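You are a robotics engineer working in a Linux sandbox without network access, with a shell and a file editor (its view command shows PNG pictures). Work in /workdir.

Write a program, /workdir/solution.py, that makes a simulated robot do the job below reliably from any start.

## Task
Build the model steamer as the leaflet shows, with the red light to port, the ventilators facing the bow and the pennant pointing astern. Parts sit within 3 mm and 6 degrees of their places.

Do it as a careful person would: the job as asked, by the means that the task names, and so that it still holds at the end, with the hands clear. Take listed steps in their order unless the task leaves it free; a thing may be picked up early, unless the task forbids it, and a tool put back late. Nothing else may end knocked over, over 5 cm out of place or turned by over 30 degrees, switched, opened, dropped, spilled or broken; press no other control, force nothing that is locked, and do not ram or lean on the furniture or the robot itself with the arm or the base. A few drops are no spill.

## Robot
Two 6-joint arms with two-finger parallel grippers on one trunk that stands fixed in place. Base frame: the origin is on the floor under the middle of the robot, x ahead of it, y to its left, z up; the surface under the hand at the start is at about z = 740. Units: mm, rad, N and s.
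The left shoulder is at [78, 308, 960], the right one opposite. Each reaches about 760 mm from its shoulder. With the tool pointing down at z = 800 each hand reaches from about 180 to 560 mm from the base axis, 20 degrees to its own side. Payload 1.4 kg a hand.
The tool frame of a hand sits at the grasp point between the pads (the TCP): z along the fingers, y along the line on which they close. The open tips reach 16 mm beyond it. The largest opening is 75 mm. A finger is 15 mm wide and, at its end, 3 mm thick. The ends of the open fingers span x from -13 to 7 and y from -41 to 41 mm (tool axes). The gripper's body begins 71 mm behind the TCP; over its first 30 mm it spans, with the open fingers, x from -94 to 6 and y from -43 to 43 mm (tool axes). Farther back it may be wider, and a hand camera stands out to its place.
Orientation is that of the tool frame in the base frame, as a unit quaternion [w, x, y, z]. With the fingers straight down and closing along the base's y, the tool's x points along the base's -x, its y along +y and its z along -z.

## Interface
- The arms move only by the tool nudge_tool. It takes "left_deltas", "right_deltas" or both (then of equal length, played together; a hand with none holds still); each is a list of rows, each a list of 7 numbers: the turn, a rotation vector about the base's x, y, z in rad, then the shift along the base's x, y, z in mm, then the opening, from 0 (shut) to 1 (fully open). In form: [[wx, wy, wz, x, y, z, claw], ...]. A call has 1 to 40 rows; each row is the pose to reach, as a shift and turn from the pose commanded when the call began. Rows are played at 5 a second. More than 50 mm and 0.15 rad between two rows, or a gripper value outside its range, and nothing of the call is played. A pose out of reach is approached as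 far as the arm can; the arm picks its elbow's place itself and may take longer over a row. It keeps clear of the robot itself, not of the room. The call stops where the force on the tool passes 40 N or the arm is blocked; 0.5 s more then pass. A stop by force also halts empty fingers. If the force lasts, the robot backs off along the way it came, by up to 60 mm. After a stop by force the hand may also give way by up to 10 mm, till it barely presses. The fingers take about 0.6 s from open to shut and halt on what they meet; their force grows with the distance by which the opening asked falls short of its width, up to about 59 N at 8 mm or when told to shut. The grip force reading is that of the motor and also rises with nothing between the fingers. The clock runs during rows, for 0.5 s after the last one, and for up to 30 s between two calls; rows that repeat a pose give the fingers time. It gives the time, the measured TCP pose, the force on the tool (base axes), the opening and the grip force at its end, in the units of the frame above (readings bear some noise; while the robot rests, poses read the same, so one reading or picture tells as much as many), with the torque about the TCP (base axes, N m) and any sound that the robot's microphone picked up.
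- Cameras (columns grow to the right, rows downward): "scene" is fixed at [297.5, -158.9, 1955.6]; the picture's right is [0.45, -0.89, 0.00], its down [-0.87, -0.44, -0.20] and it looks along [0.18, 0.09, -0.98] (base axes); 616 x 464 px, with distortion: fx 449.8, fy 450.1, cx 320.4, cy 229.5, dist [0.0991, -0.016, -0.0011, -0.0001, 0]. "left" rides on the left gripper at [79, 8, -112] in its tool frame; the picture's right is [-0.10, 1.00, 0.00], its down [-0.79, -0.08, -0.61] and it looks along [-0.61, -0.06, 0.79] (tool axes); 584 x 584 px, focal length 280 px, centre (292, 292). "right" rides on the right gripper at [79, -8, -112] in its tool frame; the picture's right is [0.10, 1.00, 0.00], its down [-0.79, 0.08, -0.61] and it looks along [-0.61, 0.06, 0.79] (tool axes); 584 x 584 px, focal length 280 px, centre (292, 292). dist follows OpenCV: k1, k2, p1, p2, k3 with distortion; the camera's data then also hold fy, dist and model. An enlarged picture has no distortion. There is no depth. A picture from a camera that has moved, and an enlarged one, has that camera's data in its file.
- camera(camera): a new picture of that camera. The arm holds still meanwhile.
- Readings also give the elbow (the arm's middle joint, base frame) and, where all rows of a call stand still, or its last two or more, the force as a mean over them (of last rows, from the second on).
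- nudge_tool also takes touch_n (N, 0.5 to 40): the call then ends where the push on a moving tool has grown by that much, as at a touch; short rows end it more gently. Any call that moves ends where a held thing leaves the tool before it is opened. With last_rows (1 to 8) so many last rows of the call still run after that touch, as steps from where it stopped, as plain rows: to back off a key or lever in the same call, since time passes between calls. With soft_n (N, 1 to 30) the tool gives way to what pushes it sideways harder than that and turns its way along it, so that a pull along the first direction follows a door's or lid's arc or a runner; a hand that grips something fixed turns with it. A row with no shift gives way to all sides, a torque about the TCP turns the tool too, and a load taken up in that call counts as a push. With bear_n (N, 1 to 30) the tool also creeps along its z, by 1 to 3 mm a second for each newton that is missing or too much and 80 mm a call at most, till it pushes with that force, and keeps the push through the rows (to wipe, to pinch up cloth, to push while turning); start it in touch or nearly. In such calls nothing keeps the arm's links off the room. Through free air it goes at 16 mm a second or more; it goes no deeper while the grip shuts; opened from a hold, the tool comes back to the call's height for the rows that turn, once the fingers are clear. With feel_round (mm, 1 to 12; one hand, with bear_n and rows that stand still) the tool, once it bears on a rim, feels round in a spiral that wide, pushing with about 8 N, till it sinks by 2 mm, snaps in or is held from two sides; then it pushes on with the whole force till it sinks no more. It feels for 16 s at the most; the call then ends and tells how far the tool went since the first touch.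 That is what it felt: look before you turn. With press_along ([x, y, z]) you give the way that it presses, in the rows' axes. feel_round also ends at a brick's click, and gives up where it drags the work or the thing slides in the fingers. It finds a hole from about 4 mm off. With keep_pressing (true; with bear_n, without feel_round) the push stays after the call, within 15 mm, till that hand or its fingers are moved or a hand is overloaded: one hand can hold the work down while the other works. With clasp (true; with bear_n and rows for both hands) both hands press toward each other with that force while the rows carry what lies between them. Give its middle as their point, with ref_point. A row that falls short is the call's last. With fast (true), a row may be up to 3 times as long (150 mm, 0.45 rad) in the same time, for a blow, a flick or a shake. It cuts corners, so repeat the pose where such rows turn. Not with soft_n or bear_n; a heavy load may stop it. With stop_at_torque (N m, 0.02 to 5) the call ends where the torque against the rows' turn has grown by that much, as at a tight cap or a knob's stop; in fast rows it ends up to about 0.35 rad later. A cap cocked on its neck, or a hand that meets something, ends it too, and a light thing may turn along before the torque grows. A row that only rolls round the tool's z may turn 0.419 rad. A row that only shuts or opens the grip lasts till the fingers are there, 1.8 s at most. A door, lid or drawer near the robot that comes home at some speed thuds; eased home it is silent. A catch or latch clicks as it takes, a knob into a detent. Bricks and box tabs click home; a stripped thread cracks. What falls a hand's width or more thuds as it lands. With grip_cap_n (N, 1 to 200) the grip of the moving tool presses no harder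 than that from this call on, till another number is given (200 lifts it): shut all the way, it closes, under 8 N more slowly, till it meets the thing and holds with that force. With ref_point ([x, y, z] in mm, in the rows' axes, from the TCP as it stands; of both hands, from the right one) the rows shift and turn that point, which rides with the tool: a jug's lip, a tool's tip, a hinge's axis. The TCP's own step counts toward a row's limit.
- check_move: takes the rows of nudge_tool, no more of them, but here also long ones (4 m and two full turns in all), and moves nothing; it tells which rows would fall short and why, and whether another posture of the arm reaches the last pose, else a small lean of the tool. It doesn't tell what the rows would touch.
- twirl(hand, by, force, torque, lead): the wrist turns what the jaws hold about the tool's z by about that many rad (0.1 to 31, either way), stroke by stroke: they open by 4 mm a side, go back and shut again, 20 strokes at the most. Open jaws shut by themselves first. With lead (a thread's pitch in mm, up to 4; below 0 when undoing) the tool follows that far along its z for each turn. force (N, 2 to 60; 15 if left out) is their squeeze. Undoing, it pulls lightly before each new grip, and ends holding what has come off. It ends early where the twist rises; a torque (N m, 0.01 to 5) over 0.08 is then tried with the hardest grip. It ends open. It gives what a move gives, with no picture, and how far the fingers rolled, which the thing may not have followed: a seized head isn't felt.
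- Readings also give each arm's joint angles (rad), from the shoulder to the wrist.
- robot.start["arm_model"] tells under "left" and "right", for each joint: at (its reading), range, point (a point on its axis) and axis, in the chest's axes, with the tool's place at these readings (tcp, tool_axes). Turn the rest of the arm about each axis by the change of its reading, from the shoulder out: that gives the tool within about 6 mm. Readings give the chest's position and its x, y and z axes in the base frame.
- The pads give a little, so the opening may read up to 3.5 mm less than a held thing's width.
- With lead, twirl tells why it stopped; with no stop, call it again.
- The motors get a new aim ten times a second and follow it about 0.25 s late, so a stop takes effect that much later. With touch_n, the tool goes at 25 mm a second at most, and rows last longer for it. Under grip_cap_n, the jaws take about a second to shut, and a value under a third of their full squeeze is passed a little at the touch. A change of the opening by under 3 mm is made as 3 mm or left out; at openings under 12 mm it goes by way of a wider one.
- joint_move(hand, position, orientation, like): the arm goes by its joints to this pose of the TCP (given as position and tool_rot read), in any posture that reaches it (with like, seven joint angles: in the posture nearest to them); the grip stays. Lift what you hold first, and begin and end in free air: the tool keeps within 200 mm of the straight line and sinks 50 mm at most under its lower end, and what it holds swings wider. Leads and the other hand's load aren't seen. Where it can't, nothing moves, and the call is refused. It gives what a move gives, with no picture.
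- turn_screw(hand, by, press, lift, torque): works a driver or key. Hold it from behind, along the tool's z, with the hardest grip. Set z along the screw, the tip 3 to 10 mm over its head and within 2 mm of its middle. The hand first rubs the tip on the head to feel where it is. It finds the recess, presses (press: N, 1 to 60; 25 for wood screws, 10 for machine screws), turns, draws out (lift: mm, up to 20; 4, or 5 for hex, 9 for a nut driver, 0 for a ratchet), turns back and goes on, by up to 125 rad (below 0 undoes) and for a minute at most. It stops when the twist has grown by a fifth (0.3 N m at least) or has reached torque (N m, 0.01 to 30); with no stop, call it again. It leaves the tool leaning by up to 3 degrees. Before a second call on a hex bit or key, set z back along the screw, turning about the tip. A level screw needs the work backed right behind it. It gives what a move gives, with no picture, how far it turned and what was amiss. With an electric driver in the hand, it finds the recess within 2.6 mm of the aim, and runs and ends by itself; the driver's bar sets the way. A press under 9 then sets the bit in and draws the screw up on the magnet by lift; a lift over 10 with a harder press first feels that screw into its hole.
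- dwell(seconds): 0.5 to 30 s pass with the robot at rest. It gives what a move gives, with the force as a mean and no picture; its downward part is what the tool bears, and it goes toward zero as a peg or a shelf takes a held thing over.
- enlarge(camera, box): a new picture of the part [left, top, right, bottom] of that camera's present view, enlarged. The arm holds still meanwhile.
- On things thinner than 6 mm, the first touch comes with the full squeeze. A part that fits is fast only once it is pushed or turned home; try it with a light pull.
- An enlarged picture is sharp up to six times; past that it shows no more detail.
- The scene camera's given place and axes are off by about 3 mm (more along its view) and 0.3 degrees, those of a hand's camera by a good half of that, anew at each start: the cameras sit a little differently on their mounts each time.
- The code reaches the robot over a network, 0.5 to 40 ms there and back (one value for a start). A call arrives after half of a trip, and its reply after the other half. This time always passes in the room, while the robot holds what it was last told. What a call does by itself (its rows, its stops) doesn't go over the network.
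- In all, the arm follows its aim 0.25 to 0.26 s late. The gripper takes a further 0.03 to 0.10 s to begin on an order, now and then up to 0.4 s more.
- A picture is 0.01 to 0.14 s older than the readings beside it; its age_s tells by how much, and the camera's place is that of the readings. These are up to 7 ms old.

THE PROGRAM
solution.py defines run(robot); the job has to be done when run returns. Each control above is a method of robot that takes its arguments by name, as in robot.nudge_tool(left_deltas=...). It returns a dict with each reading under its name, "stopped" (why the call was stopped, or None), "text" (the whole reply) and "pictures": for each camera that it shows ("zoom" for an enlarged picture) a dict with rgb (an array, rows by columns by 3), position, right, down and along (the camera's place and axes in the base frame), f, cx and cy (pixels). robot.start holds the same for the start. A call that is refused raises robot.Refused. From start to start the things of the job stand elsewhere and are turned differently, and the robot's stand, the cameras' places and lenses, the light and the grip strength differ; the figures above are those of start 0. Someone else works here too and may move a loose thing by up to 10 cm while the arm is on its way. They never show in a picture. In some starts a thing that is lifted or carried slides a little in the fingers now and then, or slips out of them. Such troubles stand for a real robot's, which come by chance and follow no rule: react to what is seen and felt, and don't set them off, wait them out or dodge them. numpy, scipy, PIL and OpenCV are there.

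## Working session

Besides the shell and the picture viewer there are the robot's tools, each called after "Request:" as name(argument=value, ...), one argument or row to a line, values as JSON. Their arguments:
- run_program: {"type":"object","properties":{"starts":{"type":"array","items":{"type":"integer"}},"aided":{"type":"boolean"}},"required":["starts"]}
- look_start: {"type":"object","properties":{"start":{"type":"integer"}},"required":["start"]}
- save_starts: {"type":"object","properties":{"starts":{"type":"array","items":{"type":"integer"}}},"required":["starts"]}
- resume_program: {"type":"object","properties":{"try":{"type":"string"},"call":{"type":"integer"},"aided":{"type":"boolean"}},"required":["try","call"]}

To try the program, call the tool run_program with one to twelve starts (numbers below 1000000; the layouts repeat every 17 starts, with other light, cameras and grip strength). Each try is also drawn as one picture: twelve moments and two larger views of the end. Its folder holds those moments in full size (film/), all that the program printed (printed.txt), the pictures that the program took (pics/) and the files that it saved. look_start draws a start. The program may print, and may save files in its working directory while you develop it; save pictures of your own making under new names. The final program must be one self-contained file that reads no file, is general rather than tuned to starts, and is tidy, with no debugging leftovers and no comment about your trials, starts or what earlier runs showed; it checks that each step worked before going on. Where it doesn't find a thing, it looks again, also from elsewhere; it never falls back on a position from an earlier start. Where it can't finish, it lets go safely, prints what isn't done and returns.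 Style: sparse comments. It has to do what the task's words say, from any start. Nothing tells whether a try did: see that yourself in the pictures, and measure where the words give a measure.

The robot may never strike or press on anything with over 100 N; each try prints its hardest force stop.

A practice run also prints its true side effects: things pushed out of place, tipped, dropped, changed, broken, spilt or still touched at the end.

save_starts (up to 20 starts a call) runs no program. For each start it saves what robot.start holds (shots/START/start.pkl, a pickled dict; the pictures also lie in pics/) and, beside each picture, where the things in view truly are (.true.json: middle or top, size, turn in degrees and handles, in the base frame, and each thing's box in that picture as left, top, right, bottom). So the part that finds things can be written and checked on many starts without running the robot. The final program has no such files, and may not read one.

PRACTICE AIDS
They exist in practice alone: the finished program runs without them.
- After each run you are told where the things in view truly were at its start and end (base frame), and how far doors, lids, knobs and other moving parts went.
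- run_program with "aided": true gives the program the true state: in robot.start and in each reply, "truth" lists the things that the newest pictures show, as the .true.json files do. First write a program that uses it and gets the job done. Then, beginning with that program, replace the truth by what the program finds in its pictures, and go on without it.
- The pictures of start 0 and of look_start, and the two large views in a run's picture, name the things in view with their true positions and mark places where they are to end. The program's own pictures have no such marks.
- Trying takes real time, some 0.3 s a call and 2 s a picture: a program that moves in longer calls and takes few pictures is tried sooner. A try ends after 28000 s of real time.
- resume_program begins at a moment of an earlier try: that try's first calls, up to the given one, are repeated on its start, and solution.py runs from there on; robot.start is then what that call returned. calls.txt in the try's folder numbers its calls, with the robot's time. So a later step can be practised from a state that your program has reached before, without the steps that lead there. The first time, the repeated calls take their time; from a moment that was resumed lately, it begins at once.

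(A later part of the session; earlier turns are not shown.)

```bash
cd /workdir && cat src/d_see.py src/e_arm.py
```

```text
# ---------------------------------------------------------------- fitting shapes to pictures


def camera_pose(data):
    u, _, v = np.linalg.svd(np.array([data['right'], data['down'], data['along']], float).T)
    return pose(data['position'], u @ v)


class Picture:
    """One picture; T is where its camera is believed to be."""

    def __init__(self, data):
        self.T = camera_pose(data)
        self.f, self.c = float(data['f']), np.array([data['cx'], data['cy']], float) - 0.5
        rgb = np.ascontiguousarray(data['rgb'][..., :3])
        if np.any(data.get('dist', 0)):
            K = np.array([[self.f, 0, self.c[0]], [0, data.get('fy', self.f), self.c[1]], [0, 0, 1]])
            plain = K.copy()
            plain[1, 1] = self.f
            rgb = cv2.undistort(rgb, K, np.array(data['dist'], float), None, plain)
        self.rgb = cv2.GaussianBlur(rgb.astype(np.float32), (0, 0), 0.7)
        self.size = np.array(rgb.shape[1::-1])
        self.maps, self.hand = {}, []

    def fingers(self):
        """The hand that rides with the camera, as bodies."""
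        return [(shape, self.T @ T, margin) for shape, T, margin in self.hand]

    def project(self, P):
        Q = (np.asarray(P, float) - self.T[:3, 3]) @ self.T[:3, :3]
        depth = np.maximum(Q[..., 2:], 1e-3)
        return Q[..., :2] / depth * self.f + self.c, depth[..., 0]

    def inside(self, uv, border=3):
        return ((uv >= border) & (uv <= self.size - 1 - border)).all(-1)

    def rays(self, uv):
        uv = np.asarray(uv, float)
        return np.concatenate([(uv - self.c) / self.f, np.ones(uv.shape[:-1] + (1,))], -1) @ self.T[:3, :3].T

    def on_level(self, uv, z):
        d = self.rays(uv)
        return self.T[:3, 3] + d * (z - self.T[2, 3]) / np.minimum(d[..., 2:], -1e-6)

    def sample(self, uv, image=None):
        uv = np.asarray(uv, np.float32)
        flat = uv.reshape(len(uv), -1, 2)
        image = self.rgb if image is None else image
        out = cv2.remap(image, flat[..., 0], flat[..., 1], cv2.INTER_LINEAR, borderMode=cv2.BORDER_REPLICATE)
        return out.reshape(uv.shape[:-1] + image.shape[2:])


def unhidden(eye, P, bodies):
    """Bodies are (shape, pose, margin)."""
    seen = np.ones(len(P), bool)
    for shape, T, margin in bodies:
        i = np.flatnonzero(seen)
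        if len(i):
            back = inv(T)
            seen[i] = ~shape.hides(apply(back, eye), apply(back, P[i]), margin)
    return seen


def outline(pic, shape, T, blockers=(), spacing=3.0, most=500):
    """The shape's edge samples that show in a picture: index, point, pixel, normal in the picture, depth."""
    eye = pic.T[:3, 3]
    sight = apply(inv(T), eye) - shape.edge
    reach = norm(sight, axis=1)
    a, b = (sight * shape.n1).sum(1) / reach, (sight * shape.n2).sum(1) / reach
    i = np.flatnonzero(((a > 0) != (b > 0)) | (shape.crease & (np.minimum(a, b) > 0.1)))
    P = apply(T, shape.edge[i])
    uv, depth = pic.project(P)
    run = pic.project(P + 0.1 * shape.along[i] @ T[:3, :3].T)[0] - uv
    scale = norm(run, axis=1) + 1e-9
    keep = pic.inside(uv) & (depth > 30)
    wanted = scale * 10 * shape.length[i] / spacing
    wanted *= min(1.0, most / max(np.minimum(wanted, 1)[keep].sum(), 1))
    keep = np.flatnonzero(keep & (i / len(shape.edge) < wanted))
    keep = keep[unhidden(eye, P[keep], [(shape, T, 0.0), *pic.fingers(), *blockers])]
    normal = run[keep][:, ::-1] * (1, -1) / scale[keep, None]
    return i[keep], P[keep], uv[keep], normal, depth[keep]


def find_edges(pic, uv, normal, reach):
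    """How far along each normal the likeliest edge lies, and how clear it is (0 to 1)."""
    r = int(math.ceil(reach)) + 2
    steps = np.arange(-r, r + 1.0)
    side = normal[:, ::-1] * (1, -1)
    grid = (uv[:, None, None] + steps[:, None, None] * normal[:, None, None]
            + np.array([-1.5, 0, 1.5])[:, None] * side[:, None, None])
    line = pic.sample(grid).mean(2)
    level = (line[:, 2:] + line[:, :-2]).mean(2) / 2
    slope = norm(line[:, 2:] - line[:, :-2], axis=2) / np.sqrt(level + 30)
    left, mid, right = slope[:, :-2], slope[:, 1:-1], slope[:, 2:]
    clear = np.clip((mid - 0.35) / 1.3, 0, 1) * ((mid >= left) & (mid > right))
    k = (clear * mid ** 0.3 * np.exp(-0.5 * (steps[2:-2] / (0.6 * reach)) ** 2)).argmax(1)
    n = np.arange(len(uv))
    left, mid, right = left[n, k], mid[n, k], right[n, k]
    return steps[2:-2][k] + 0.5 * (left - right) / np.minimum(left - 2 * mid + right, -1e-6), clear[n, k]


def edge_gradient(pic, uv, normal, depth):
    """Pixels along the normal for each mm that a point moves."""
    g = np.c_[normal * pic.f, -(normal * (uv - pic.c)).sum(1)] / depth[:, None]
    return g @ pic.T[:3, :3].T


class Fit:
    def __init__(self, move, info, support, count):
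        self.move, self.info, self.support, self.count = move, info, support, count


def align(pics, bodies, pivot, prior, blockers=(), reaches=(8, 5, 3, 2, 2), start=None, most=400):
    """The common motion about a pivot that lays the bodies' (shape, pose) edges on those of the pictures."""
    x = np.zeros(6) if start is None else np.array(start, float)
    info, support, count = np.zeros((6, 6)), 0.0, 0
    for reach in reaches:
        move = twist(x, pivot)
        moved = [(shape, move @ T, 0.0) for shape, T in bodies]
        rows = []
        for pic in pics:
            for k, (shape, T, _) in enumerate(moved):
                _, P, uv, normal, depth = outline(pic, shape, T, [*moved[:k], *moved[k + 1:], *blockers], most=most)
                if len(P):
                    off, clear = find_edges(pic, uv, normal, reach)
                    g = edge_gradient(pic, uv, normal, depth)
                    noise = np.hypot(0.15 + 0.12 * reach, 0.05 * pic.f / depth)
                    rows.append(np.c_[np.cross(P - pivot - x[3:], g), g, off, clear, noise])
        if not rows:
            return Fit(move, info, 0.0, 0)
        rows = np.vstack(rows)
        J, off, clear, noise = rows[:, :6], rows[:, 6], rows[:, 7], rows[:, 8]
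        step = np.zeros(6)
        for width in (4.0, 3.0, 2.0, 1.5, 1.5):
            w = 0.25 * clear / noise ** 2 / (1 + ((off - J @ step) / (width * noise)) ** 2) ** 2
            info = J.T @ (J * w[:, None])
            step = np.linalg.solve(info + prior, J.T @ (w * off) - prior @ x)
        x = np.r_[rotvec(rotmat(step[:3]) @ rotmat(x[:3])), x[3:] + step[3:]]
        support = float((clear * np.exp(-0.5 * ((off - J @ step) / (1.5 * noise)) ** 2)).mean())
        count = len(off)
    return Fit(twist(x, pivot), info, support, count)


def spread(turn, shift, R=np.eye(3)):
    """The weight of a belief with these deviations (degrees, mm) along the axes R."""
    W = np.zeros((6, 6))
    W[:3, :3] = R @ np.diag(1 / (np.broadcast_to(turn, 3) * DEG) ** 2) @ R.T
    W[3:, 3:] = R @ np.diag(1 / np.broadcast_to(shift, 3).astype(float) ** 2) @ R.T
    return W


def edge_maps(pic, slack):
    """For eight directions of the normal: how much of such an edge lies within slack pixels."""
    if slack not in pic.maps:
        gx, gy = (cv2.Sobel(pic.rgb, cv2.CV_32F, *d, scale=0.25) for d in ((1, 0), (0, 1)))
        xx, yy, xy = (gx * gx).sum(2), (gy * gy).sum(2), (gx * gy).sum(2)
        clear = np.clip((np.sqrt((xx + yy) / (pic.rgb.mean(2) + 30)) - 0.5) / 1.8, 0, 1)
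        angle = np.arctan2(2 * xy, xx - yy)
        disc = cv2.getStructuringElement(cv2.MORPH_ELLIPSE, (slack | 1, slack | 1))
        maps = []
        for k in range(8):
            m = clear * np.clip((np.cos(angle - k * math.pi / 4) - 0.55) / 0.35, 0, 1)
            m = cv2.GaussianBlur(cv2.dilate(m, disc), (0, 0), 0.4 * slack)
            maps.append(m - 0.6 * cv2.blur(m, (10 * slack + 1,) * 2))
        pic.maps[slack] = np.array(maps)
    return pic.maps[slack]


def direction_bins(normal):
    return np.round(np.arctan2(normal[:, 1], normal[:, 0]) / (math.pi / 8)).astype(int) % 8


def best_turns(pic, bodies, pivot, blockers, span, keep=4):
    """Turns of the bodies about a pivot, within span degrees, that match the picture best."""
    found = [outline(pic, s, T, [*[(*b, 0.0) for b in bodies if b[1] is not T], *blockers], 6.0, 200) for s, T in bodies]
    P, bins = np.vstack([f[1] for f in found]), direction_bins(np.vstack([f[3] for f in found]))
    if len(P) < 20:
        return [np.zeros(3)]
    steps = np.linspace(-span, span, 15) * DEG
    turns = np.array(list(itertools.product(steps, repeat=3)))
    maps = edge_maps(pic, 5)
    scores = []
    for some in np.array_split(turns, 15):
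        uv = pic.project((P - pivot) @ Rotation.from_rotvec(some).as_matrix().transpose(0, 2, 1) + pivot)[0]
        u, v = np.clip(uv + 0.5, 0, pic.size - 1).astype(int).transpose(2, 0, 1)
        scores.append((maps[bins, v, u] * pic.inside(uv)).sum(1))
    best = []
    for i in np.argsort(-np.concatenate(scores))[:300]:
        if len(best) < keep and all(norm(turns[i] - t) > 2.5 * DEG for t in best):
            best.append(turns[i])
    return best


# ---------------------------------------------------------------- the arms

LOWEST = np.array([-140, -80, 27, -86, -86, -116]) * DEG
HIGHEST = np.array([140, 112, 154, 86, 86, 116]) * DEG
FRICTION = np.array([0.28, 0.8, 0.72, 0.55, 0.55, 0.38]) * DEG
STIFFNESS = np.array([80, 80, 80, 10, 10, 10]) * 1000.0
WRIST_TO_TCP = np.array([44.0, 0.0, 166.35])
FOREARM, CRANK = math.hypot(60, 245), math.atan2(60, 245)
OPEN = 75.0


def chain(q):
    """The tool's pose, and a point and the axis of each joint, seen from the arm's foot."""
    A = rz(q[0])
    shoulder = 20 * A[:, 0]
    elbow = shoulder + A @ ry(q[1]) @ (0, 0, 264)
    wrist = elbow + A @ ry(q[1] + q[2]) @ (-60, 0, 245)
    link = A @ ry(q[1] + q[2] + q[3])
    knuckle = wrist + 74 * link[:, 2]
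    R = link @ rx(q[4]) @ rz(q[5])
    return (pose(knuckle + R @ WRIST_TO_TCP, R), np.array([np.zeros(3), shoulder, elbow, wrist, knuckle, knuckle]),
            np.array([UP, A[:, 1], A[:, 1], A[:, 1], link[:, 0], R[:, 2]]))


def unchain(T):
    """Joint angles for an array of tool poses; nan where the arm is too short."""
    R = T[..., :3, :3]
    w = T[..., :3, 3] - R @ WRIST_TO_TCP
    swing = np.arctan2(w[..., 1], w[..., 0])
    c, s = np.cos(swing)[..., None], np.sin(swing)[..., None]
    out, across = c * R[..., 0, :] + s * R[..., 1, :], c * R[..., 1, :] - s * R[..., 0, :]
    pitch = np.arctan2(out[..., 2], R[..., 2, 2]) % (2 * math.pi)
    x, z = np.hypot(w[..., 0], w[..., 1]) - 20 - 74 * np.sin(pitch), w[..., 2] - 74 * np.cos(pitch)
    with np.errstate(invalid='ignore'):
        bend = np.arccos((x * x + z * z - 264 ** 2 - FOREARM ** 2) / (2 * 264 * FOREARM))
    lift = np.arctan2(x, z) - np.arctan2(FOREARM * np.sin(bend), 264 + FOREARM * np.cos(bend))
    return np.stack([swing, lift, bend + CRANK, pitch - lift - bend - CRANK,
                     -np.arcsin(np.clip(across[..., 2], -1, 1)), np.arctan2(across[..., 0], across[..., 1])], -1)


def leeway(q):
    """Degrees to the nearest joint limit."""
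    return np.nan_to_num(np.minimum(q - LOWEST, HIGHEST - q).min(-1) / DEG, nan=-99.0)


def weight_torques(q):
    upper, fore, hand = np.sin(q[..., 1]), np.sin(q[..., 1] + q[..., 2] - CRANK), np.sin(q[..., 1:4].sum(-1))
    return np.stack([8.2 * upper + 4.7 * fore + 1.5 * hand, 4.7 * fore + 1.5 * hand, 1.5 * hand], -1)


def tool(p, yaw=0.0, tilt=0.0):
    return pose(p, rz(yaw) @ ry(math.pi - tilt))


class Arm:
    """One arm. It learns from its pictures how far the real hand is from where the motors say."""

    FOOT, JOINTS, SAG, MOUNT, PLAY, SLACK = (slice(a, b) for a, b in ((0, 6), (6, 12), (12, 15), (15, 21), (21, 27), (27, 30)))
    DOUBT = np.r_[[0.6 * DEG] * 3, 10, 10, 8, np.array([1, 1, 1.2, 3.5, 3, 3.5]) * DEG, np.array([0.03, 0.07, 0.25]) * DEG,
                  [0.2 * DEG] * 3, [1.7] * 3, np.array([0.2, 0.06, 0.06, 0.1, 0.13, 0.1]) * DEG, [0.35] * 3]

    def __init__(self, robot, hand, gripper):
        self.robot, self.hand, self.gripper, self.side = robot, hand, gripper, 1.0 if hand == 'left' else -1.0
        self.foot = pose((60, 300 * self.side, 960))
        self.error, self.cov = np.zeros(30), np.diag(self.DOUBT ** 2)
        self.error[self.SAG] = np.array([0.05, 0.1, 0.65]) * DEG
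        self.q = None
        self.read(robot.start)
        first = robot.start['pictures'][hand]
        self.mount = inv(self.foot @ chain(self.q)[0]) @ camera_pose(first)
        self.f, self.size = first['f'], len(first['rgb'])
        self.aim, self.claw, self.zeal = self.q.copy(), 1.0, np.ones(6)
        self.held, self.grip, self.in_step = None, None, False

    def read(self, reply):
        j, s = reply[self.hand + '_joint angles'], -self.side
        q = np.array([s * j[0], j[1], j[3], j[4], s * (j[5] - math.pi / 2), s * j[6]])
        w, *xyz = reply[self.hand + '_tool_rot']
        told = pose(reply[self.hand + '_position'], Rotation.from_quat([*xyz, w]).as_matrix())
        self.width = float(reply[self.hand + '_grip_width'])
        T, points, axes = chain(q)
        J, W = np.c_[axes, np.cross(axes, T[:3, 3] - points)].T, spread(0.05, 0.08)
        q = q + np.linalg.solve(J.T @ W @ J + np.eye(6) / (0.04 * DEG) ** 2, J.T @ W @ gap(self.foot @ T, told))
        if self.q is not None:
            moved = np.abs(q - self.q)
            keep = np.ones(30)
            keep[self.PLAY] = np.exp(-moved / (1.0 * DEG) - moved.max() / (30 * DEG))
            keep[self.SLACK] = math.exp(-moved.max() / (10 * DEG))
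            self.error *= keep
            self.cov = self.cov * np.outer(keep, keep) + np.diag(self.DOUBT ** 2 * (1 - keep ** 2))
        self.q = q

    def bent(self, q):
        out = self.error[self.JOINTS] + self.error[self.PLAY] + 0 * q
        out[..., 1:4] += weight_torques(q) * self.error[self.SAG]
        return out

    def base(self):
        e = self.error
        return pose(self.foot[:3, 3] + e[3:6] + e[self.SLACK], rotmat(e[:3]))

    def pose(self, q=None):
        q = self.q if q is None else q
        return self.base() @ chain(q + self.bent(q))[0]

    def eye(self):
        e = self.error[self.MOUNT]
        return twist(e, self.mount[:3, 3]) @ self.mount

    def solve(self, T):
        q = unchain(inv(self.base()) @ T)
        return q - self.bent(q - self.error[self.JOINTS])

    def jacobian(self, point, q=None):
        q = self.q if q is None else q
        base = self.base()
        _, points, axes = chain(q + self.bent(q))
        axes = axes @ base[:3, :3].T
        return np.c_[axes, np.cross(axes, point - apply(base, points))].T

    def limb(self, q):
        """For each row of joint angles, points along the underside of the wrist and the forearm."""
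        q = q + self.bent(q)
        upper, fore, link = (np.stack([np.sin(a), np.cos(a)], -1) for a in (q[:, 1], q[:, 1:3].sum(1) - CRANK, q[:, 1:4].sum(1)))
        wrist = 264 * upper + FOREARM * fore + (20, 0)
        line = np.stack([wrist + 74 * link, wrist + 37 * link, *[wrist - k * fore for k in (0, 35, 70, 110)]], 1)
        c, s = np.cos(q[:, :1]), np.sin(q[:, :1])
        return apply(self.base(), np.concatenate([np.stack([c * line[..., 0] - s * y, s * line[..., 0] + c * y, line[..., 1] - 42], -1)
                                                  for y in (-22, 22)], 1))

    def sensitivity(self, point, with_arm=True):
        """How each unknown error turns the camera about a point and shifts it there."""
        T, J = self.pose(), self.jacobian(point)
        R, lens = T[:3, :3], apply(T, self.mount[:3, 3])
        H = np.zeros((6, 30))
        H[:3, 15:18], H[3:, 15:18], H[3:, 18:21] = R, np.cross(R.T, point - lens).T, R
        if with_arm:
            H[:3, :3], H[3:, :3] = np.eye(3), np.cross(np.eye(3), point - self.foot[:3, 3]).T
            H[3:, 3:6] = H[3:, self.SLACK] = np.eye(3)
            H[:, self.JOINTS] = H[:, self.PLAY] = J
            H[:, self.SAG] = J[:, 1:4] * weight_torques(self.q)
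        return H

    def learn(self, camera, pivot, info, with_arm=True):
        """Takes in where the camera was found, from evidence of that weight about the pivot."""
        H = self.sensitivity(pivot, with_arm)
        S, gain = H @ self.cov @ H.T, self.cov @ H.T
        before = self.pose()
        for _ in range(3):
            now = (self.pose() if with_arm else before) @ self.eye()
            self.error += gain @ np.linalg.solve(S, motion(camera @ inv(now), pivot))
        self.cov -= gain @ np.linalg.solve(info @ S + np.eye(6), info) @ gain.T
        self.cov = (self.cov + self.cov.T) / 2

    def camera(self):
        return self.pose() @ self.eye()

    def doubt(self, pivot, with_arm=True):
        H = self.sensitivity(pivot, with_arm)
        return H @ self.cov @ H.T

    def play(self, path, opening=None, **options):
        """Commands a row of joint angles after another; tells whether all of them were played."""
        if opening is not None:
            self.claw = min(1.0, max(0.0, opening / OPEN))
        for first in range(0, len(path), 40):
            some, origin = path[first:first + 40], chain(self.aim)[0]
            rows = [[*gap(origin, chain(q)[0]).tolist(), self.claw] for q in some]
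            reply = self.robot.nudge_tool(**{self.hand + '_deltas': rows}, **options)
            self.read(reply)
            self.aim = np.array(some[-1])
            if reply['stopped']:
                self.aim, self.in_step = self.q.copy(), False
                return False
        return True

    def jump(self, q):
        """Goes to joint angles by an absolute order, which also tells what the arm is aiming at."""
        T = self.foot @ chain(q)[0]
        x, y, z, w = Rotation.from_matrix(T[:3, :3]).as_quat().tolist()
        s = -self.side
        like = [float(a) for a in (s * q[0], q[1], 0, q[2], q[3], s * q[4] + math.pi / 2, s * q[5])]
        self.read(self.robot.joint_move(hand=self.hand, position=T[:3, 3].tolist(), orientation=[w, x, y, z], like=like))
        self.aim, self.in_step = np.array(q), True

    def rows(self, via, step):
        """Splits a path in joint space into rows of about step mm."""
        path, last = [], via[0]
        for q in via[1:]:
            move = gap(chain(last)[0], chain(q)[0])
            n = int(max(norm(move[3:]) / step, norm(move[:3]) / (0.003 * step), np.abs(q - last).max() / (0.003 * step))) + 1
            path += [last + (q - last) * (i + 1) / n for i in range(n)]
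            last = q
        return path

    def follow(self, via, step=35.0, opening=None):
        """Moves through joint angles, leaning into each joint's friction on the way."""
        path = np.array([self.q, *self.rows([self.q, *via], step)])
        lean = FRICTION * np.clip(np.diff(path, axis=0) / (0.04 * DEG), -1, 1)
        ahead = list(path[1:] + lean)
        rows = self.rows([self.aim, self.q + lean[0], *ahead, ahead[-1], path[-1]], 47.0)
        return self.play(rows, opening)

    def glide(self, T, step=8.0):
        """Moves the tool along a straight line."""
        start = self.pose()
        move = gap(start, T)
        n = int(norm(move[3:]) / 10) + 1
        via = self.solve(np.array([twist(move * (i + 1) / n, start[:3, 3]) @ start for i in range(n)]))
        if np.isnan(via).any():
            return False
        return self.follow(list(np.clip(via, LOWEST, HIGHEST)), step)

    def tap(self, wanted):
        """Moves sticking joints a little by a short pulse, and learns how hard each needs to be tapped."""
        before = self.q.copy()
        pulse = np.sign(wanted) * (1.25 * FRICTION + np.abs(wanted) * (4.0, 2.0, 2.6, 2.3, 2.5, 2.5)) * self.zeal
        rest = before + wanted
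        done = self.play(self.rows([self.aim, before, before + np.clip(pulse, -3 * DEG, 3 * DEG), rest, rest], 47.0))
        for j in np.flatnonzero(wanted):
            share = (self.q[j] - before[j]) / wanted[j]
            self.zeal[j] = np.clip(self.zeal[j] * (1 + 0.18 * np.clip(1 - share, -1, 1)), 0.7, 2.0)
        return done

    def trim(self, offset, T, weight, tries=8):
        """Brings the frame at offset from the tool to the pose T, until the weighted error is below one."""
        for _ in range(tries):
            now = self.pose() @ offset
            miss, J = weight @ gap(now, T), weight @ self.jacobian(now[:3, 3])
            if norm(miss) < 1:
                return True
            options = []
            for count in (1, 2, 3, 4, 6):
                for joints in map(list, itertools.combinations(range(6), count)):
                    A = J[:, joints]
                    dq = np.linalg.solve(A.T @ A + np.diag(0.02 * (A * A).sum(0) + 10), A.T @ miss)
                    scatter = norm(A, axis=0) * np.hypot(0.13 * FRICTION[joints] + 0.04 * DEG, 0.25 * dq)
                    blocked = (self.q[joints] + dq < LOWEST[joints]) | (self.q[joints] + dq > HIGHEST[joints])
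                    options.append((norm(miss - A @ dq) ** 2 + norm(scatter) ** 2 + 1e3 * blocked.any(), joints, dq))
            _, joints, dq = min(options, key=lambda option: option[0])
            wanted = np.zeros(6)
            wanted[joints] = dq
            if not (self.follow([self.q + wanted], 8.0) if np.abs(dq).max() > 0.8 * DEG else self.tap(wanted)):
                return False
        return norm(weight @ gap(self.pose() @ offset, T)) < 1

    def picture(self, data):
        return self.mount_picture(Picture(data))

    def mount_picture(self, pic):
        pic.T, pic.hand = self.camera(), self.gripper.bodies(inv(self.eye()), self.width, 1.2)
        return pic

    def shoot(self):
        return self.picture(self.robot.camera(camera=self.hand)['pictures'][self.hand])

    def enlarge(self, centre, half):
        half = min(max(half, self.size / 12), self.size / 2)
        centre = np.clip(centre, half, self.size - half)
        box = [int(round(v)) for v in (*(centre - half), *(centre + half))]
        return self.picture(self.robot.enlarge(camera=self.hand, box=box)['pictures']['zoom'])

    def zoom(self, point, radius):
        x, y, depth = apply(inv(self.camera()), point)
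        return self.enlarge(self.size / 2 + self.f * np.array([x, y]) / depth, self.f * radius / depth)
```

```bash
cd /workdir && cat src/f_hand.py src/g_site.py src/h_find.py
```

```text
# ---------------------------------------------------------------- the hand, free space and grasps


class Hand:
    """The gripper's shape in tool axes."""

    def __init__(self):
        rings = [[(x, y, z) for x in (front, back) for y in (0, thick)] for z, front, back, thick in
                 ((16, 6.2, -5.3, 2.8), (1.6, 7.2, -18, 4.7), (-13.4, 8.2, -27.3, 6.7), (-40, 11, -44, 14.4))]
        blade = [np.array(a + b) for a, b in zip(rings, rings[1:])]
        root = [(x, y, z) for x, z, thick in ((11, -57, 19.5), (-60, -57, 19.5), (-60, -31, 13)) for y in (0, thick)]
        solids = [*blade[:2], np.array(rings[2] + root), box(-92, -58, 0, 24, -60, -41)]
        self.fingers, self.blades = ([Shape([(s * (1, side, 1), 'dark') for s in some], step) for side in (1, -1)]
                                     for some, step in ((solids, 1.2), (blade, 0.5)))
        for shape in self.blades:
            shape.length[(np.abs(shape.along[:, 2]) < 0.05) & (shape.edge[:, 2] < 15)] = 0
        palm = [(box(-94, 6, -43, 43, -101, -57), 'dark'), (rod(31, -200, -101, -44, 0, 12), 'dark')]
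        self.palm = Shape(palm, 2.5)
        self.body = Shape([*palm, (box(70, 102, -24, 24, -138, -106), 'dark'), (box(-14, 72, -12, 12, -132, -116), 'dark')], 2.5)
        finger = np.vstack([self.fingers[0].points, self.fingers[0].edge, self.fingers[0].skin])
        low = finger[:, 2] > -8
        self.tip = thinned(finger[low], 3.0)
        self.finger = np.vstack([self.tip, thinned(finger[~low], 8.0)])
        self.rest = thinned(np.vstack([self.body.points, self.body.edge, self.body.skin]), 14.0)

    def points(self, width):
        finger = self.finger + (0, width / 2, 0)
        return np.vstack([finger, finger * (1, -1, 1), self.rest])

    def corners(self, width):
        finger = self.fingers[0].points + (0, width / 2, 0)
        return np.vstack([finger, finger * (1, -1, 1), self.body.points])

    def from_trunk(self, Ts):
        """How far the hand, at each pose, stays ahead of the space that the robot keeps free around itself."""
        return (Ts[:, 0, :3] @ self.body.points.T).min(1) + Ts[:, 0, 3] - 150 + np.maximum(np.abs(Ts[:, 1, 3]) - 420, 0)

    def bodies(self, T, width, margin=0.0):
        fingers = [(f, T @ pose((0, s * width / 2, 0)), margin) for f, s in zip(self.fingers, (1, -1))]
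        return [*fingers, (self.palm, T, margin)]

    @staticmethod
    def pad_depth(x, z):
        """How far inside the outline of a finger a point lies."""
        return np.minimum(np.minimum(7.2 - x - 0.07 * z, 16 - z),
                          np.minimum(0.75 * (x + 5.3) - 0.66 * (z - 16), 0.85 * (x + 18) - 0.53 * (z - 1.6)))


class Room:
    """The heights of all that stands on the table, also swollen by several margins."""

    CELL, CORNER, SIZE = 1.5, np.array([60.0, -800.0]), (720, 1066)
    SWELL = (1, 2, 3, 5, 8, 13)

    def __init__(self, bodies):
        heights = np.full(self.SIZE, MAT_TOP - MAT_THICK, np.float32)
        for shape, T in bodies:
            for points, planes in zip(shape.solids, shape.planes):
                self.add(heights, apply(T, points), planes @ inv(T))
        self.heights, self.levels = heights, []
        for more in np.diff((0, *self.SWELL)):
            y, x = np.mgrid[-more:more + 1, -more:more + 1]
            heights = cv2.dilate(heights, (np.hypot(x, y) < more + 0.5).astype(np.uint8))
            self.levels.append(heights.ravel())

    def add(self, heights, points, planes):
        low = np.clip((points[:, :2].min(0) - self.CORNER) / self.CELL - 1, 0, self.SIZE).astype(int)
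        high = np.clip((points[:, :2].max(0) - self.CORNER) / self.CELL + 2, 0, self.SIZE).astype(int)
        x, y = (self.CORNER[k] + self.CELL * np.arange(low[k], high[k]) for k in (0, 1))
        top, bottom = np.full((len(x), len(y)), points[:, 2].max()), -np.inf
        for a, b, c, d in planes:
            z = (0.4 * math.hypot(a, b) - d - a * x[:, None] - b * y) / (c if abs(c) > 1e-4 else 1e-4)
            top, bottom = (np.minimum(top, z), bottom) if c > -1e-4 else (top, np.maximum(bottom, z))
        patch = heights[low[0]:high[0], low[1]:high[1]]
        patch[:] = np.maximum(patch, np.where(top >= bottom, top, 0))

    def cells(self, P):
        i = np.clip((P[..., 0] - self.CORNER[0]) / self.CELL + 0.5, 0, self.SIZE[0] - 1).astype(np.int32)
        j = np.clip((P[..., 1] - self.CORNER[1]) / self.CELL + 0.5, 0, self.SIZE[1] - 1).astype(np.int32)
        return i * self.SIZE[1] + j

    def hit(self, eye, ray, above):
        """Where a ray first comes within a height of what stands below it."""
        P = eye + np.outer(np.arange(40, 900, 1.5), unit(ray))
        below = P[:, 2] < self.heights.ravel()[self.cells(P)] + above
        return P[below.argmax() if below.any() else -1]

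    def above(self, P):
        """For each set of points, their least height above whatever stands near them."""
        return (P[..., 2] - self.levels[-1][self.cells(P)]).min(-1)

    def clearance(self, Ts, points, steep=1.0):
        """The free margin around points carried at each pose, up to 19.5 mm; room beneath counts steep times."""
        out = np.empty(len(Ts))
        points = points.astype(np.float32)
        for first in range(0, len(Ts), 200):
            T = Ts[first:first + 200].astype(np.float32)
            P = points @ T[:, :3, :3].transpose(0, 2, 1) + T[:, None, :3, 3]
            cells = self.cells(P)
            out[first:first + 200] = np.max([np.minimum(n * self.CELL, steep * (P[..., 2] - level[cells]).min(1))
                                             for n, level in zip(self.SWELL, self.levels)], 0)
        return out


class Grasps:
    """Ways to pinch a part: the tool's poses in the part's axes, the widths, and a cost for flimsiness."""

    def __init__(self, found):
        self.T, self.width, self.cost = (np.array(column) for column in zip(*found))


def judge_pinch(P, mass_centre, hand):
    """The middle, the width and the cost of pinching points P, given in tool axes; None if that is unsound."""
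    depth = hand.pad_depth(P[:, 0], P[:, 2])
    inner, near = P[depth > 0.3], P[depth > -2.2]
    if len(inner) < 10:
        return None
    low, high = inner[:, 1].min(), inner[:, 1].max()
    middle, width = (low + high) / 2, high - low
    beyond = max(low - near[:, 1].min(), near[:, 1].max() - high)
    if beyond > 1.8 or width < 4:
        return None
    one, other = inner[inner[:, 1] < low + 0.5][:, ::2], inner[inner[:, 1] > high - 0.5][:, ::2]
    skew = norm(np.maximum(np.maximum(one.min(0) - other.max(0), other.min(0) - one.max(0)), 0)) / width
    behind = P[P[:, 2] < -36][::3] - (0, middle, 0)
    if skew > 0.3 or len(behind) and hand.body.distance(behind, 6.0).min() < 6:
        return None
    patch = norm(one.std(0)) + norm(other.std(0))
    contact = (one.mean(0) + other.mean(0)) / 2
    overhang, margin = norm(contact - mass_centre[::2]), hand.pad_depth(*contact)
    return middle, width, (6 * skew + (3 + overhang / 8) / (1 + patch) + 4 * max(0, 1 - margin / 4.5) + beyond
                           + max(0, width - 60) / 6)


def find_grasps(kind, hand):
    """For each turn of the hand about a kind of part: the soundest pinch, and sound ones that keep the hand far off."""
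    pad_spots = np.array([(0.5, 0, 12), (-4, 0, 10), (0, 0, 8), (-9, 0, 4), (-1.5, 0, 3), (-4, 0, -2)])
    surface = thinned(np.vstack([kind.shape.edge, kind.shape.skin]), max(0.8, kind.shape.radius / 45))
    pitches = [*range(-168, -100, 12), *range(-96, 97, 6), *range(108, 181, 12)]
    found = []
    for turn, lean, pitch in itertools.product(kind.pinch_turns, kind.leans, pitches):
        if lean and not -40 < pitch < 80:
            continue
        R = rz(turn * DEG) @ rx(lean * DEG) @ ry(math.pi - pitch * DEG)
        turned, sound = surface @ R, []
        for anchor in kind.pinch_at @ R:
            close = turned[(norm((turned - anchor)[:, ::2], axis=1) < 45) | (turned[:, 2] < anchor[2] - 30)]
            for origin in anchor - pad_spots:
                grasp = judge_pinch(close - origin, kind.mass_centre @ R - origin, hand)
                if grasp and grasp[1] < kind.widest:
                    sound.append((pose(R @ (origin + (0, grasp[0], 0)), R), grasp[1], grasp[2] + (lean / 18) ** 2))
        likings = [(0, 0, 0), 0.15 * UP, 0.8 * UP, -0.3 * R[:, 2], -0.5 * UP * np.sign(abs(pitch) - 90)] if sound else []
        found += [sound[i] for i in {np.argmin([cost - T[:3, 3] @ liking for T, _, cost in sound]) for liking in likings}]
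    return Grasps(found)


# ---------------------------------------------------------------- what stands on the table, and moving among it


class Trouble(Exception):
    """A step went wrong; the job looks again and goes on from what it sees."""


class Part:
    def __init__(self, name, kind, T):
        self.name, self.kind, self.shape, self.T = name, kind, kind.shape, T
        self.step = None

    def middle(self):
        return apply(self.T, self.shape.centre)


class Site:
    """The ship, the parts and the two arms."""

    def __init__(self, robot):
        self.robot, self.hand, self.kinds = robot, Hand(), make_kinds()
        self.slipway, self.belly, self.easel = Shape(slipway(), 1.2), Shape(belly(), 8), Shape(easel(), 20)
        self.unknown = Shape([(box(-600, 600, -300, 300, 0, 85), 'dark'), (box(200, 380, -270, -210, 0, 160), 'dark')], 50)
        self.ship_parts = Shape(trim(), 8)
        self.arms = [Arm(robot, hand, self.hand) for hand in ('left', 'right')]
        self.ship, self.parts, self.surveyed = None, [], False
        self.grasps = {name: find_grasps(kind, self.hand) for name, kind in self.kinds.items()}

    def carrier(self, step):
        """The shape and the pose of what a step's part sits on."""
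        name = LEAFLET[step][1]
        return next(((p.shape, p.T) for p in self.parts if p.name == name), (self.slipway, self.ship))

    def seat(self, step):
        _, _, offset, turn, _ = LEAFLET[step]
        return self.carrier(step)[1] @ pose(offset, rz(turn * DEG))

    def fixtures(self):
        return [(self.slipway, self.ship), *[(p.shape, p.T) for p in self.parts if p.step is not None]]

    def lying(self, but=None):
        held = [arm.held for arm in self.arms]
        return [p for p in self.parts if p is not but and p not in held]

    def room(self, but=None, surveyed=False):
        if self.ship is None:
            return Room([])
        fast = [self.slipway, self.easel] + [self.unknown] * (not (self.surveyed or surveyed))
        return Room([*[(shape, self.ship) for shape in fast], *[(p.shape, p.T) for p in self.lying(but)]])

    def blockers(self, arm, but=(), fixtures=True):
        """All that may hide something from a camera."""
        bodies = [(p.shape, p.T, 0.5) for p in self.lying() if p not in but and (fixtures or p.step is None)]
        bodies += [(self.belly, self.ship, 0.0)] + [(self.slipway, self.ship, -0.3)] * fixtures
        if arm and arm.held and arm.held not in but:
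            bodies.append((arm.held.shape, arm.pose() @ arm.grip, 1.0))
        return bodies

    def carried(self, arm, width):
        points = self.hand.points(width)
        if arm.held:
            points = np.vstack([points, apply(arm.grip, thinned(arm.held.shape.edge, 6.0))])
        return points

    def travel(self, arm, goal, room, opening=None):
        """Moves an arm to joint angles by the shortest of several ways that keeps clear of everything."""
        if not arm.in_step:
            arm.jump(np.clip(arm.q, LOWEST, HIGHEST))
        points = self.carried(arm, arm.width if opening is None else max(opening, arm.width))
        start, best = arm.q, None
        raises = np.array([(0, 0), (7, 0), (14, 0), (24, 0), (36, 0), (24, 20), (40, 25), (55, 25)]) * DEG
        ups = [np.array([0, -back, fold, 0, 0, 0]) for back, fold in raises]
        ways = [[start, *np.clip([start + a, goal + b], LOWEST, HIGHEST), goal] for a in ups for b in ups]
        ends = room.clearance(np.array([arm.pose(start), arm.pose(goal)]), points)
        for way in sorted(ways, key=lambda way: norm(np.diff(way, axis=0), axis=1).sum()):
            Ts = np.array([arm.pose(q) for q in [start, *arm.rows(way, 12.0)]])
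            gone = np.r_[0, np.cumsum(norm(np.diff(Ts[:, :3, 3], axis=0), axis=1))]
            wanted = np.minimum(19, np.minimum(ends[0] - 1.6 + 0.2 * gone, ends[1] - 1.6 + 0.2 * (gone[-1] - gone)))
            lack = (wanted - room.clearance(Ts, points)).max()
            if best is None or lack < best[0] - 0.5:
                best = lack, way
            if lack <= 0:
                break
        if best[0] > 10:
            raise Trouble('no free way')
        if not arm.follow(best[1][1:], opening=opening):
            raise Trouble('the move was stopped')

    def park(self, arm, room=None):
        q = unchain(inv(arm.foot) @ tool((180, 560 * arm.side, 1040), 62 * DEG * arm.side, 15 * DEG))
        if np.abs(arm.q - q).max() > 5 * DEG:
            self.travel(arm, q, room or self.room())

    def viewpoint(self, arm, target, distance, room, tilt=15, turn=0):
        """Joint angles that show the target from about that far, with the tool tilted and turned about so."""
        radial = math.atan2(*(target - arm.foot[:3, 3])[1::-1])
        sight = unit(np.array([-0.2, 0, 1]))
        options = np.array(list(itertools.product((0.7, 0.85, 1, 1.2, 1.4), range(-30, 61, 10), range(-80, 81, 20))))
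        Ts = np.array([tool(target, radial + b * DEG, a * DEG) @ pose(-arm.mount[:3, 3] - sight * distance * k)
                       for k, a, b in options])
        qs = arm.solve(Ts)
        cost = 6 * np.abs(options[:, 0] - 1) + np.abs(options[:, 1] - tilt) / 15 + np.abs(options[:, 2] - turn) / 30
        good = np.flatnonzero((leeway(qs) > 3) & (np.hypot(*(Ts[:, :2, 3] - arm.foot[:2, 3]).T) > 150) & (Ts[:, 0, 3] > 190))
        good = good[room.clearance(Ts[good], self.carried(arm, OPEN)) > 19]
        if not len(good):
            raise Trouble('no place to look from')
        return qs[good[cost[good].argmin()]]


# ---------------------------------------------------------------- finding the ship and the parts


def level(T, z):
    return pose((*T[:2, 3], z), rz(yaw_of(T)))


def find_ship(site, pics):
    """The ship's pose from the green board in pictures of the scene camera, and that camera's true pose."""
    x, y = np.mgrid[100:1100:3.0, -800:800:3.0]
    green = np.zeros(x.shape, np.uint8)
    for pic in pics:
        uv = pic.project(np.dstack([x, y, np.full_like(x, MAT_TOP)]))[0]
        r, g, b = (pic.sample(uv) * pic.inside(uv)[..., None]).transpose(2, 0, 1)
        green |= cv2.morphologyEx(((g > 1.17 * r + 2) & (g > 1.03 * b)).astype(np.uint8), cv2.MORPH_OPEN, np.ones((4, 4)))
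    size = (round((MAT[1] - MAT[0]) / 3), round((MAT[3] - MAT[2]) / 3))
    guesses = []
    for angle in range(0, 180, 2):
        turn = cv2.getRotationMatrix2D((x.shape[1] / 2, x.shape[0] / 2), angle, 1) + [[0, 0, 50], [0, 0, 150]]
        turned = cv2.warpAffine(green.astype(np.float32), turn, (x.shape[1] + 100, x.shape[0] + 300))
        score = sum(cv2.boxFilter(turned, -1, (size[0] + k, size[1] + k), normalize=False) for k in (-6, -3, 0))
        _, most, _, at = cv2.minMaxLoc(score)
        column, row = cv2.invertAffineTransform(turn) @ (*at, 1)
        guesses.append((most, pose((100 + 3 * row, -800 + 3 * column, MAT_TOP), rz((90 - angle) * DEG))))
    middle = max(guesses, key=lambda guess: guess[0])[1]
    fits = []
    for turn, shift in itertools.product((0, math.pi), (0, -15, 15)):
        T = middle @ pose(R=rz(turn)) @ pose((shift, -(MAT[2] + MAT[3]) / 2, 0))
        fit = align(pics, [(site.slipway, T)], T[:3, 3], spread((0.3, 0.3, 3), (15, 15, 5)), [(site.belly, T, 0.0)])
        fits.append((fit.support, fit.move @ T))
    support, seen = max(fits, key=lambda fit: fit[0])
    ship = level(seen, MAT_TOP)
    return ship, ship @ inv(seen) @ pics[0].T, support


def view_centre(site, pic):
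    """The point of the ship or the table that the middle of a picture shows."""
    ray, eye = unit(pic.rays(pic.size * (0.5, 0.35))), pic.T[:3, 3]
    return eye + ray * np.clip((eye[2] - MAT_TOP - 40) / max(-ray[2], 0.1), 100, 500)


def sight(site, arm, pics, bodies, pivot, own, blockers, reaches=(8, 5, 3, 2, 2), start=None):
    """Fits bodies, themselves doubtful by own, to an arm's pictures."""
    return align(pics, bodies, pivot, np.linalg.inv(arm.doubt(pivot) + own), blockers, reaches, start)


def accept(arm, pics, fit, pivot, own):
    """Shares out a fitted motion between the arm's belief and the bodies; gives the bodies' share."""
    doubt, before = arm.doubt(pivot), arm.camera()
    share = doubt @ np.linalg.solve(doubt + own, motion(fit.move, pivot))
    arm.learn(inv(twist(share, pivot)) @ before, pivot, np.linalg.solve(np.eye(6) + fit.info @ own, fit.info))
    for pic in pics:
        arm.mount_picture(pic)
    return arm.camera() @ inv(before) @ fit.move


def vague(turn, shift, R=np.eye(3)):
    return np.linalg.inv(spread(turn, shift, R))


def orient(site, arm, pics):
    """Tells the arm where it is from the ship in its pictures, the widest first."""
    pivot, own = view_centre(site, pics[0]), vague(0.05, 0.15)
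    bodies, blockers = site.fixtures(), site.blockers(arm, fixtures=False)
    unsure = math.sqrt(np.trace(arm.doubt(pivot)[:3, :3])) / DEG
    starts = [None]
    if unsure > 1.2:
        wrist = apply(arm.pose(), -WRIST_TO_TCP)
        starts += [motion(twist(np.r_[w, 0, 0, 0], wrist), pivot) for w in best_turns(pics[0], bodies, wrist, blockers, min(12, 2.5 * unsure))]
    fits = [sight(site, arm, pics[:1], bodies, pivot, own, blockers, (12, 8, 5, 3, 2), start) for start in starts]
    fit = max(fits, key=lambda fit: fit.support * fit.count ** 0.25)
    if len(pics) > 1:
        fit = sight(site, arm, pics, bodies, pivot, own, blockers, (4, 3, 2), motion(fit.move, pivot))
    if fit.support > 0.25 and fit.count > 30:
        accept(arm, pics, fit, pivot, own)
    return fit


def find_fingers(site, arm, pics):
    """Tells the arm how its camera sits, from the open fingers in its pictures."""
    T = arm.pose()
    bodies = [(blade, T @ pose((-0.9, side * (arm.width / 2 + 0.2), -0.6))) for blade, side in zip(site.hand.blades, (1, -1))]
    prior = np.linalg.inv(arm.doubt(T[:3, 3], False))
    for pic in pics:
        pic.hand = []
    fit = align(pics[:1], bodies, T[:3, 3], prior, reaches=(9, 7, 5, 3))
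    fit = align(pics, bodies, T[:3, 3], prior, reaches=(4, 3, 2), start=motion(fit.move, T[:3, 3]))
    if fit.support > 0.3:
        info = np.linalg.solve(np.eye(6) + fit.info @ vague(0.4, 0.3), fit.info)
        arm.learn(inv(fit.move) @ pics[0].T, T[:3, 3], info, False)
    for pic in pics:
        arm.mount_picture(pic)
    return fit
```

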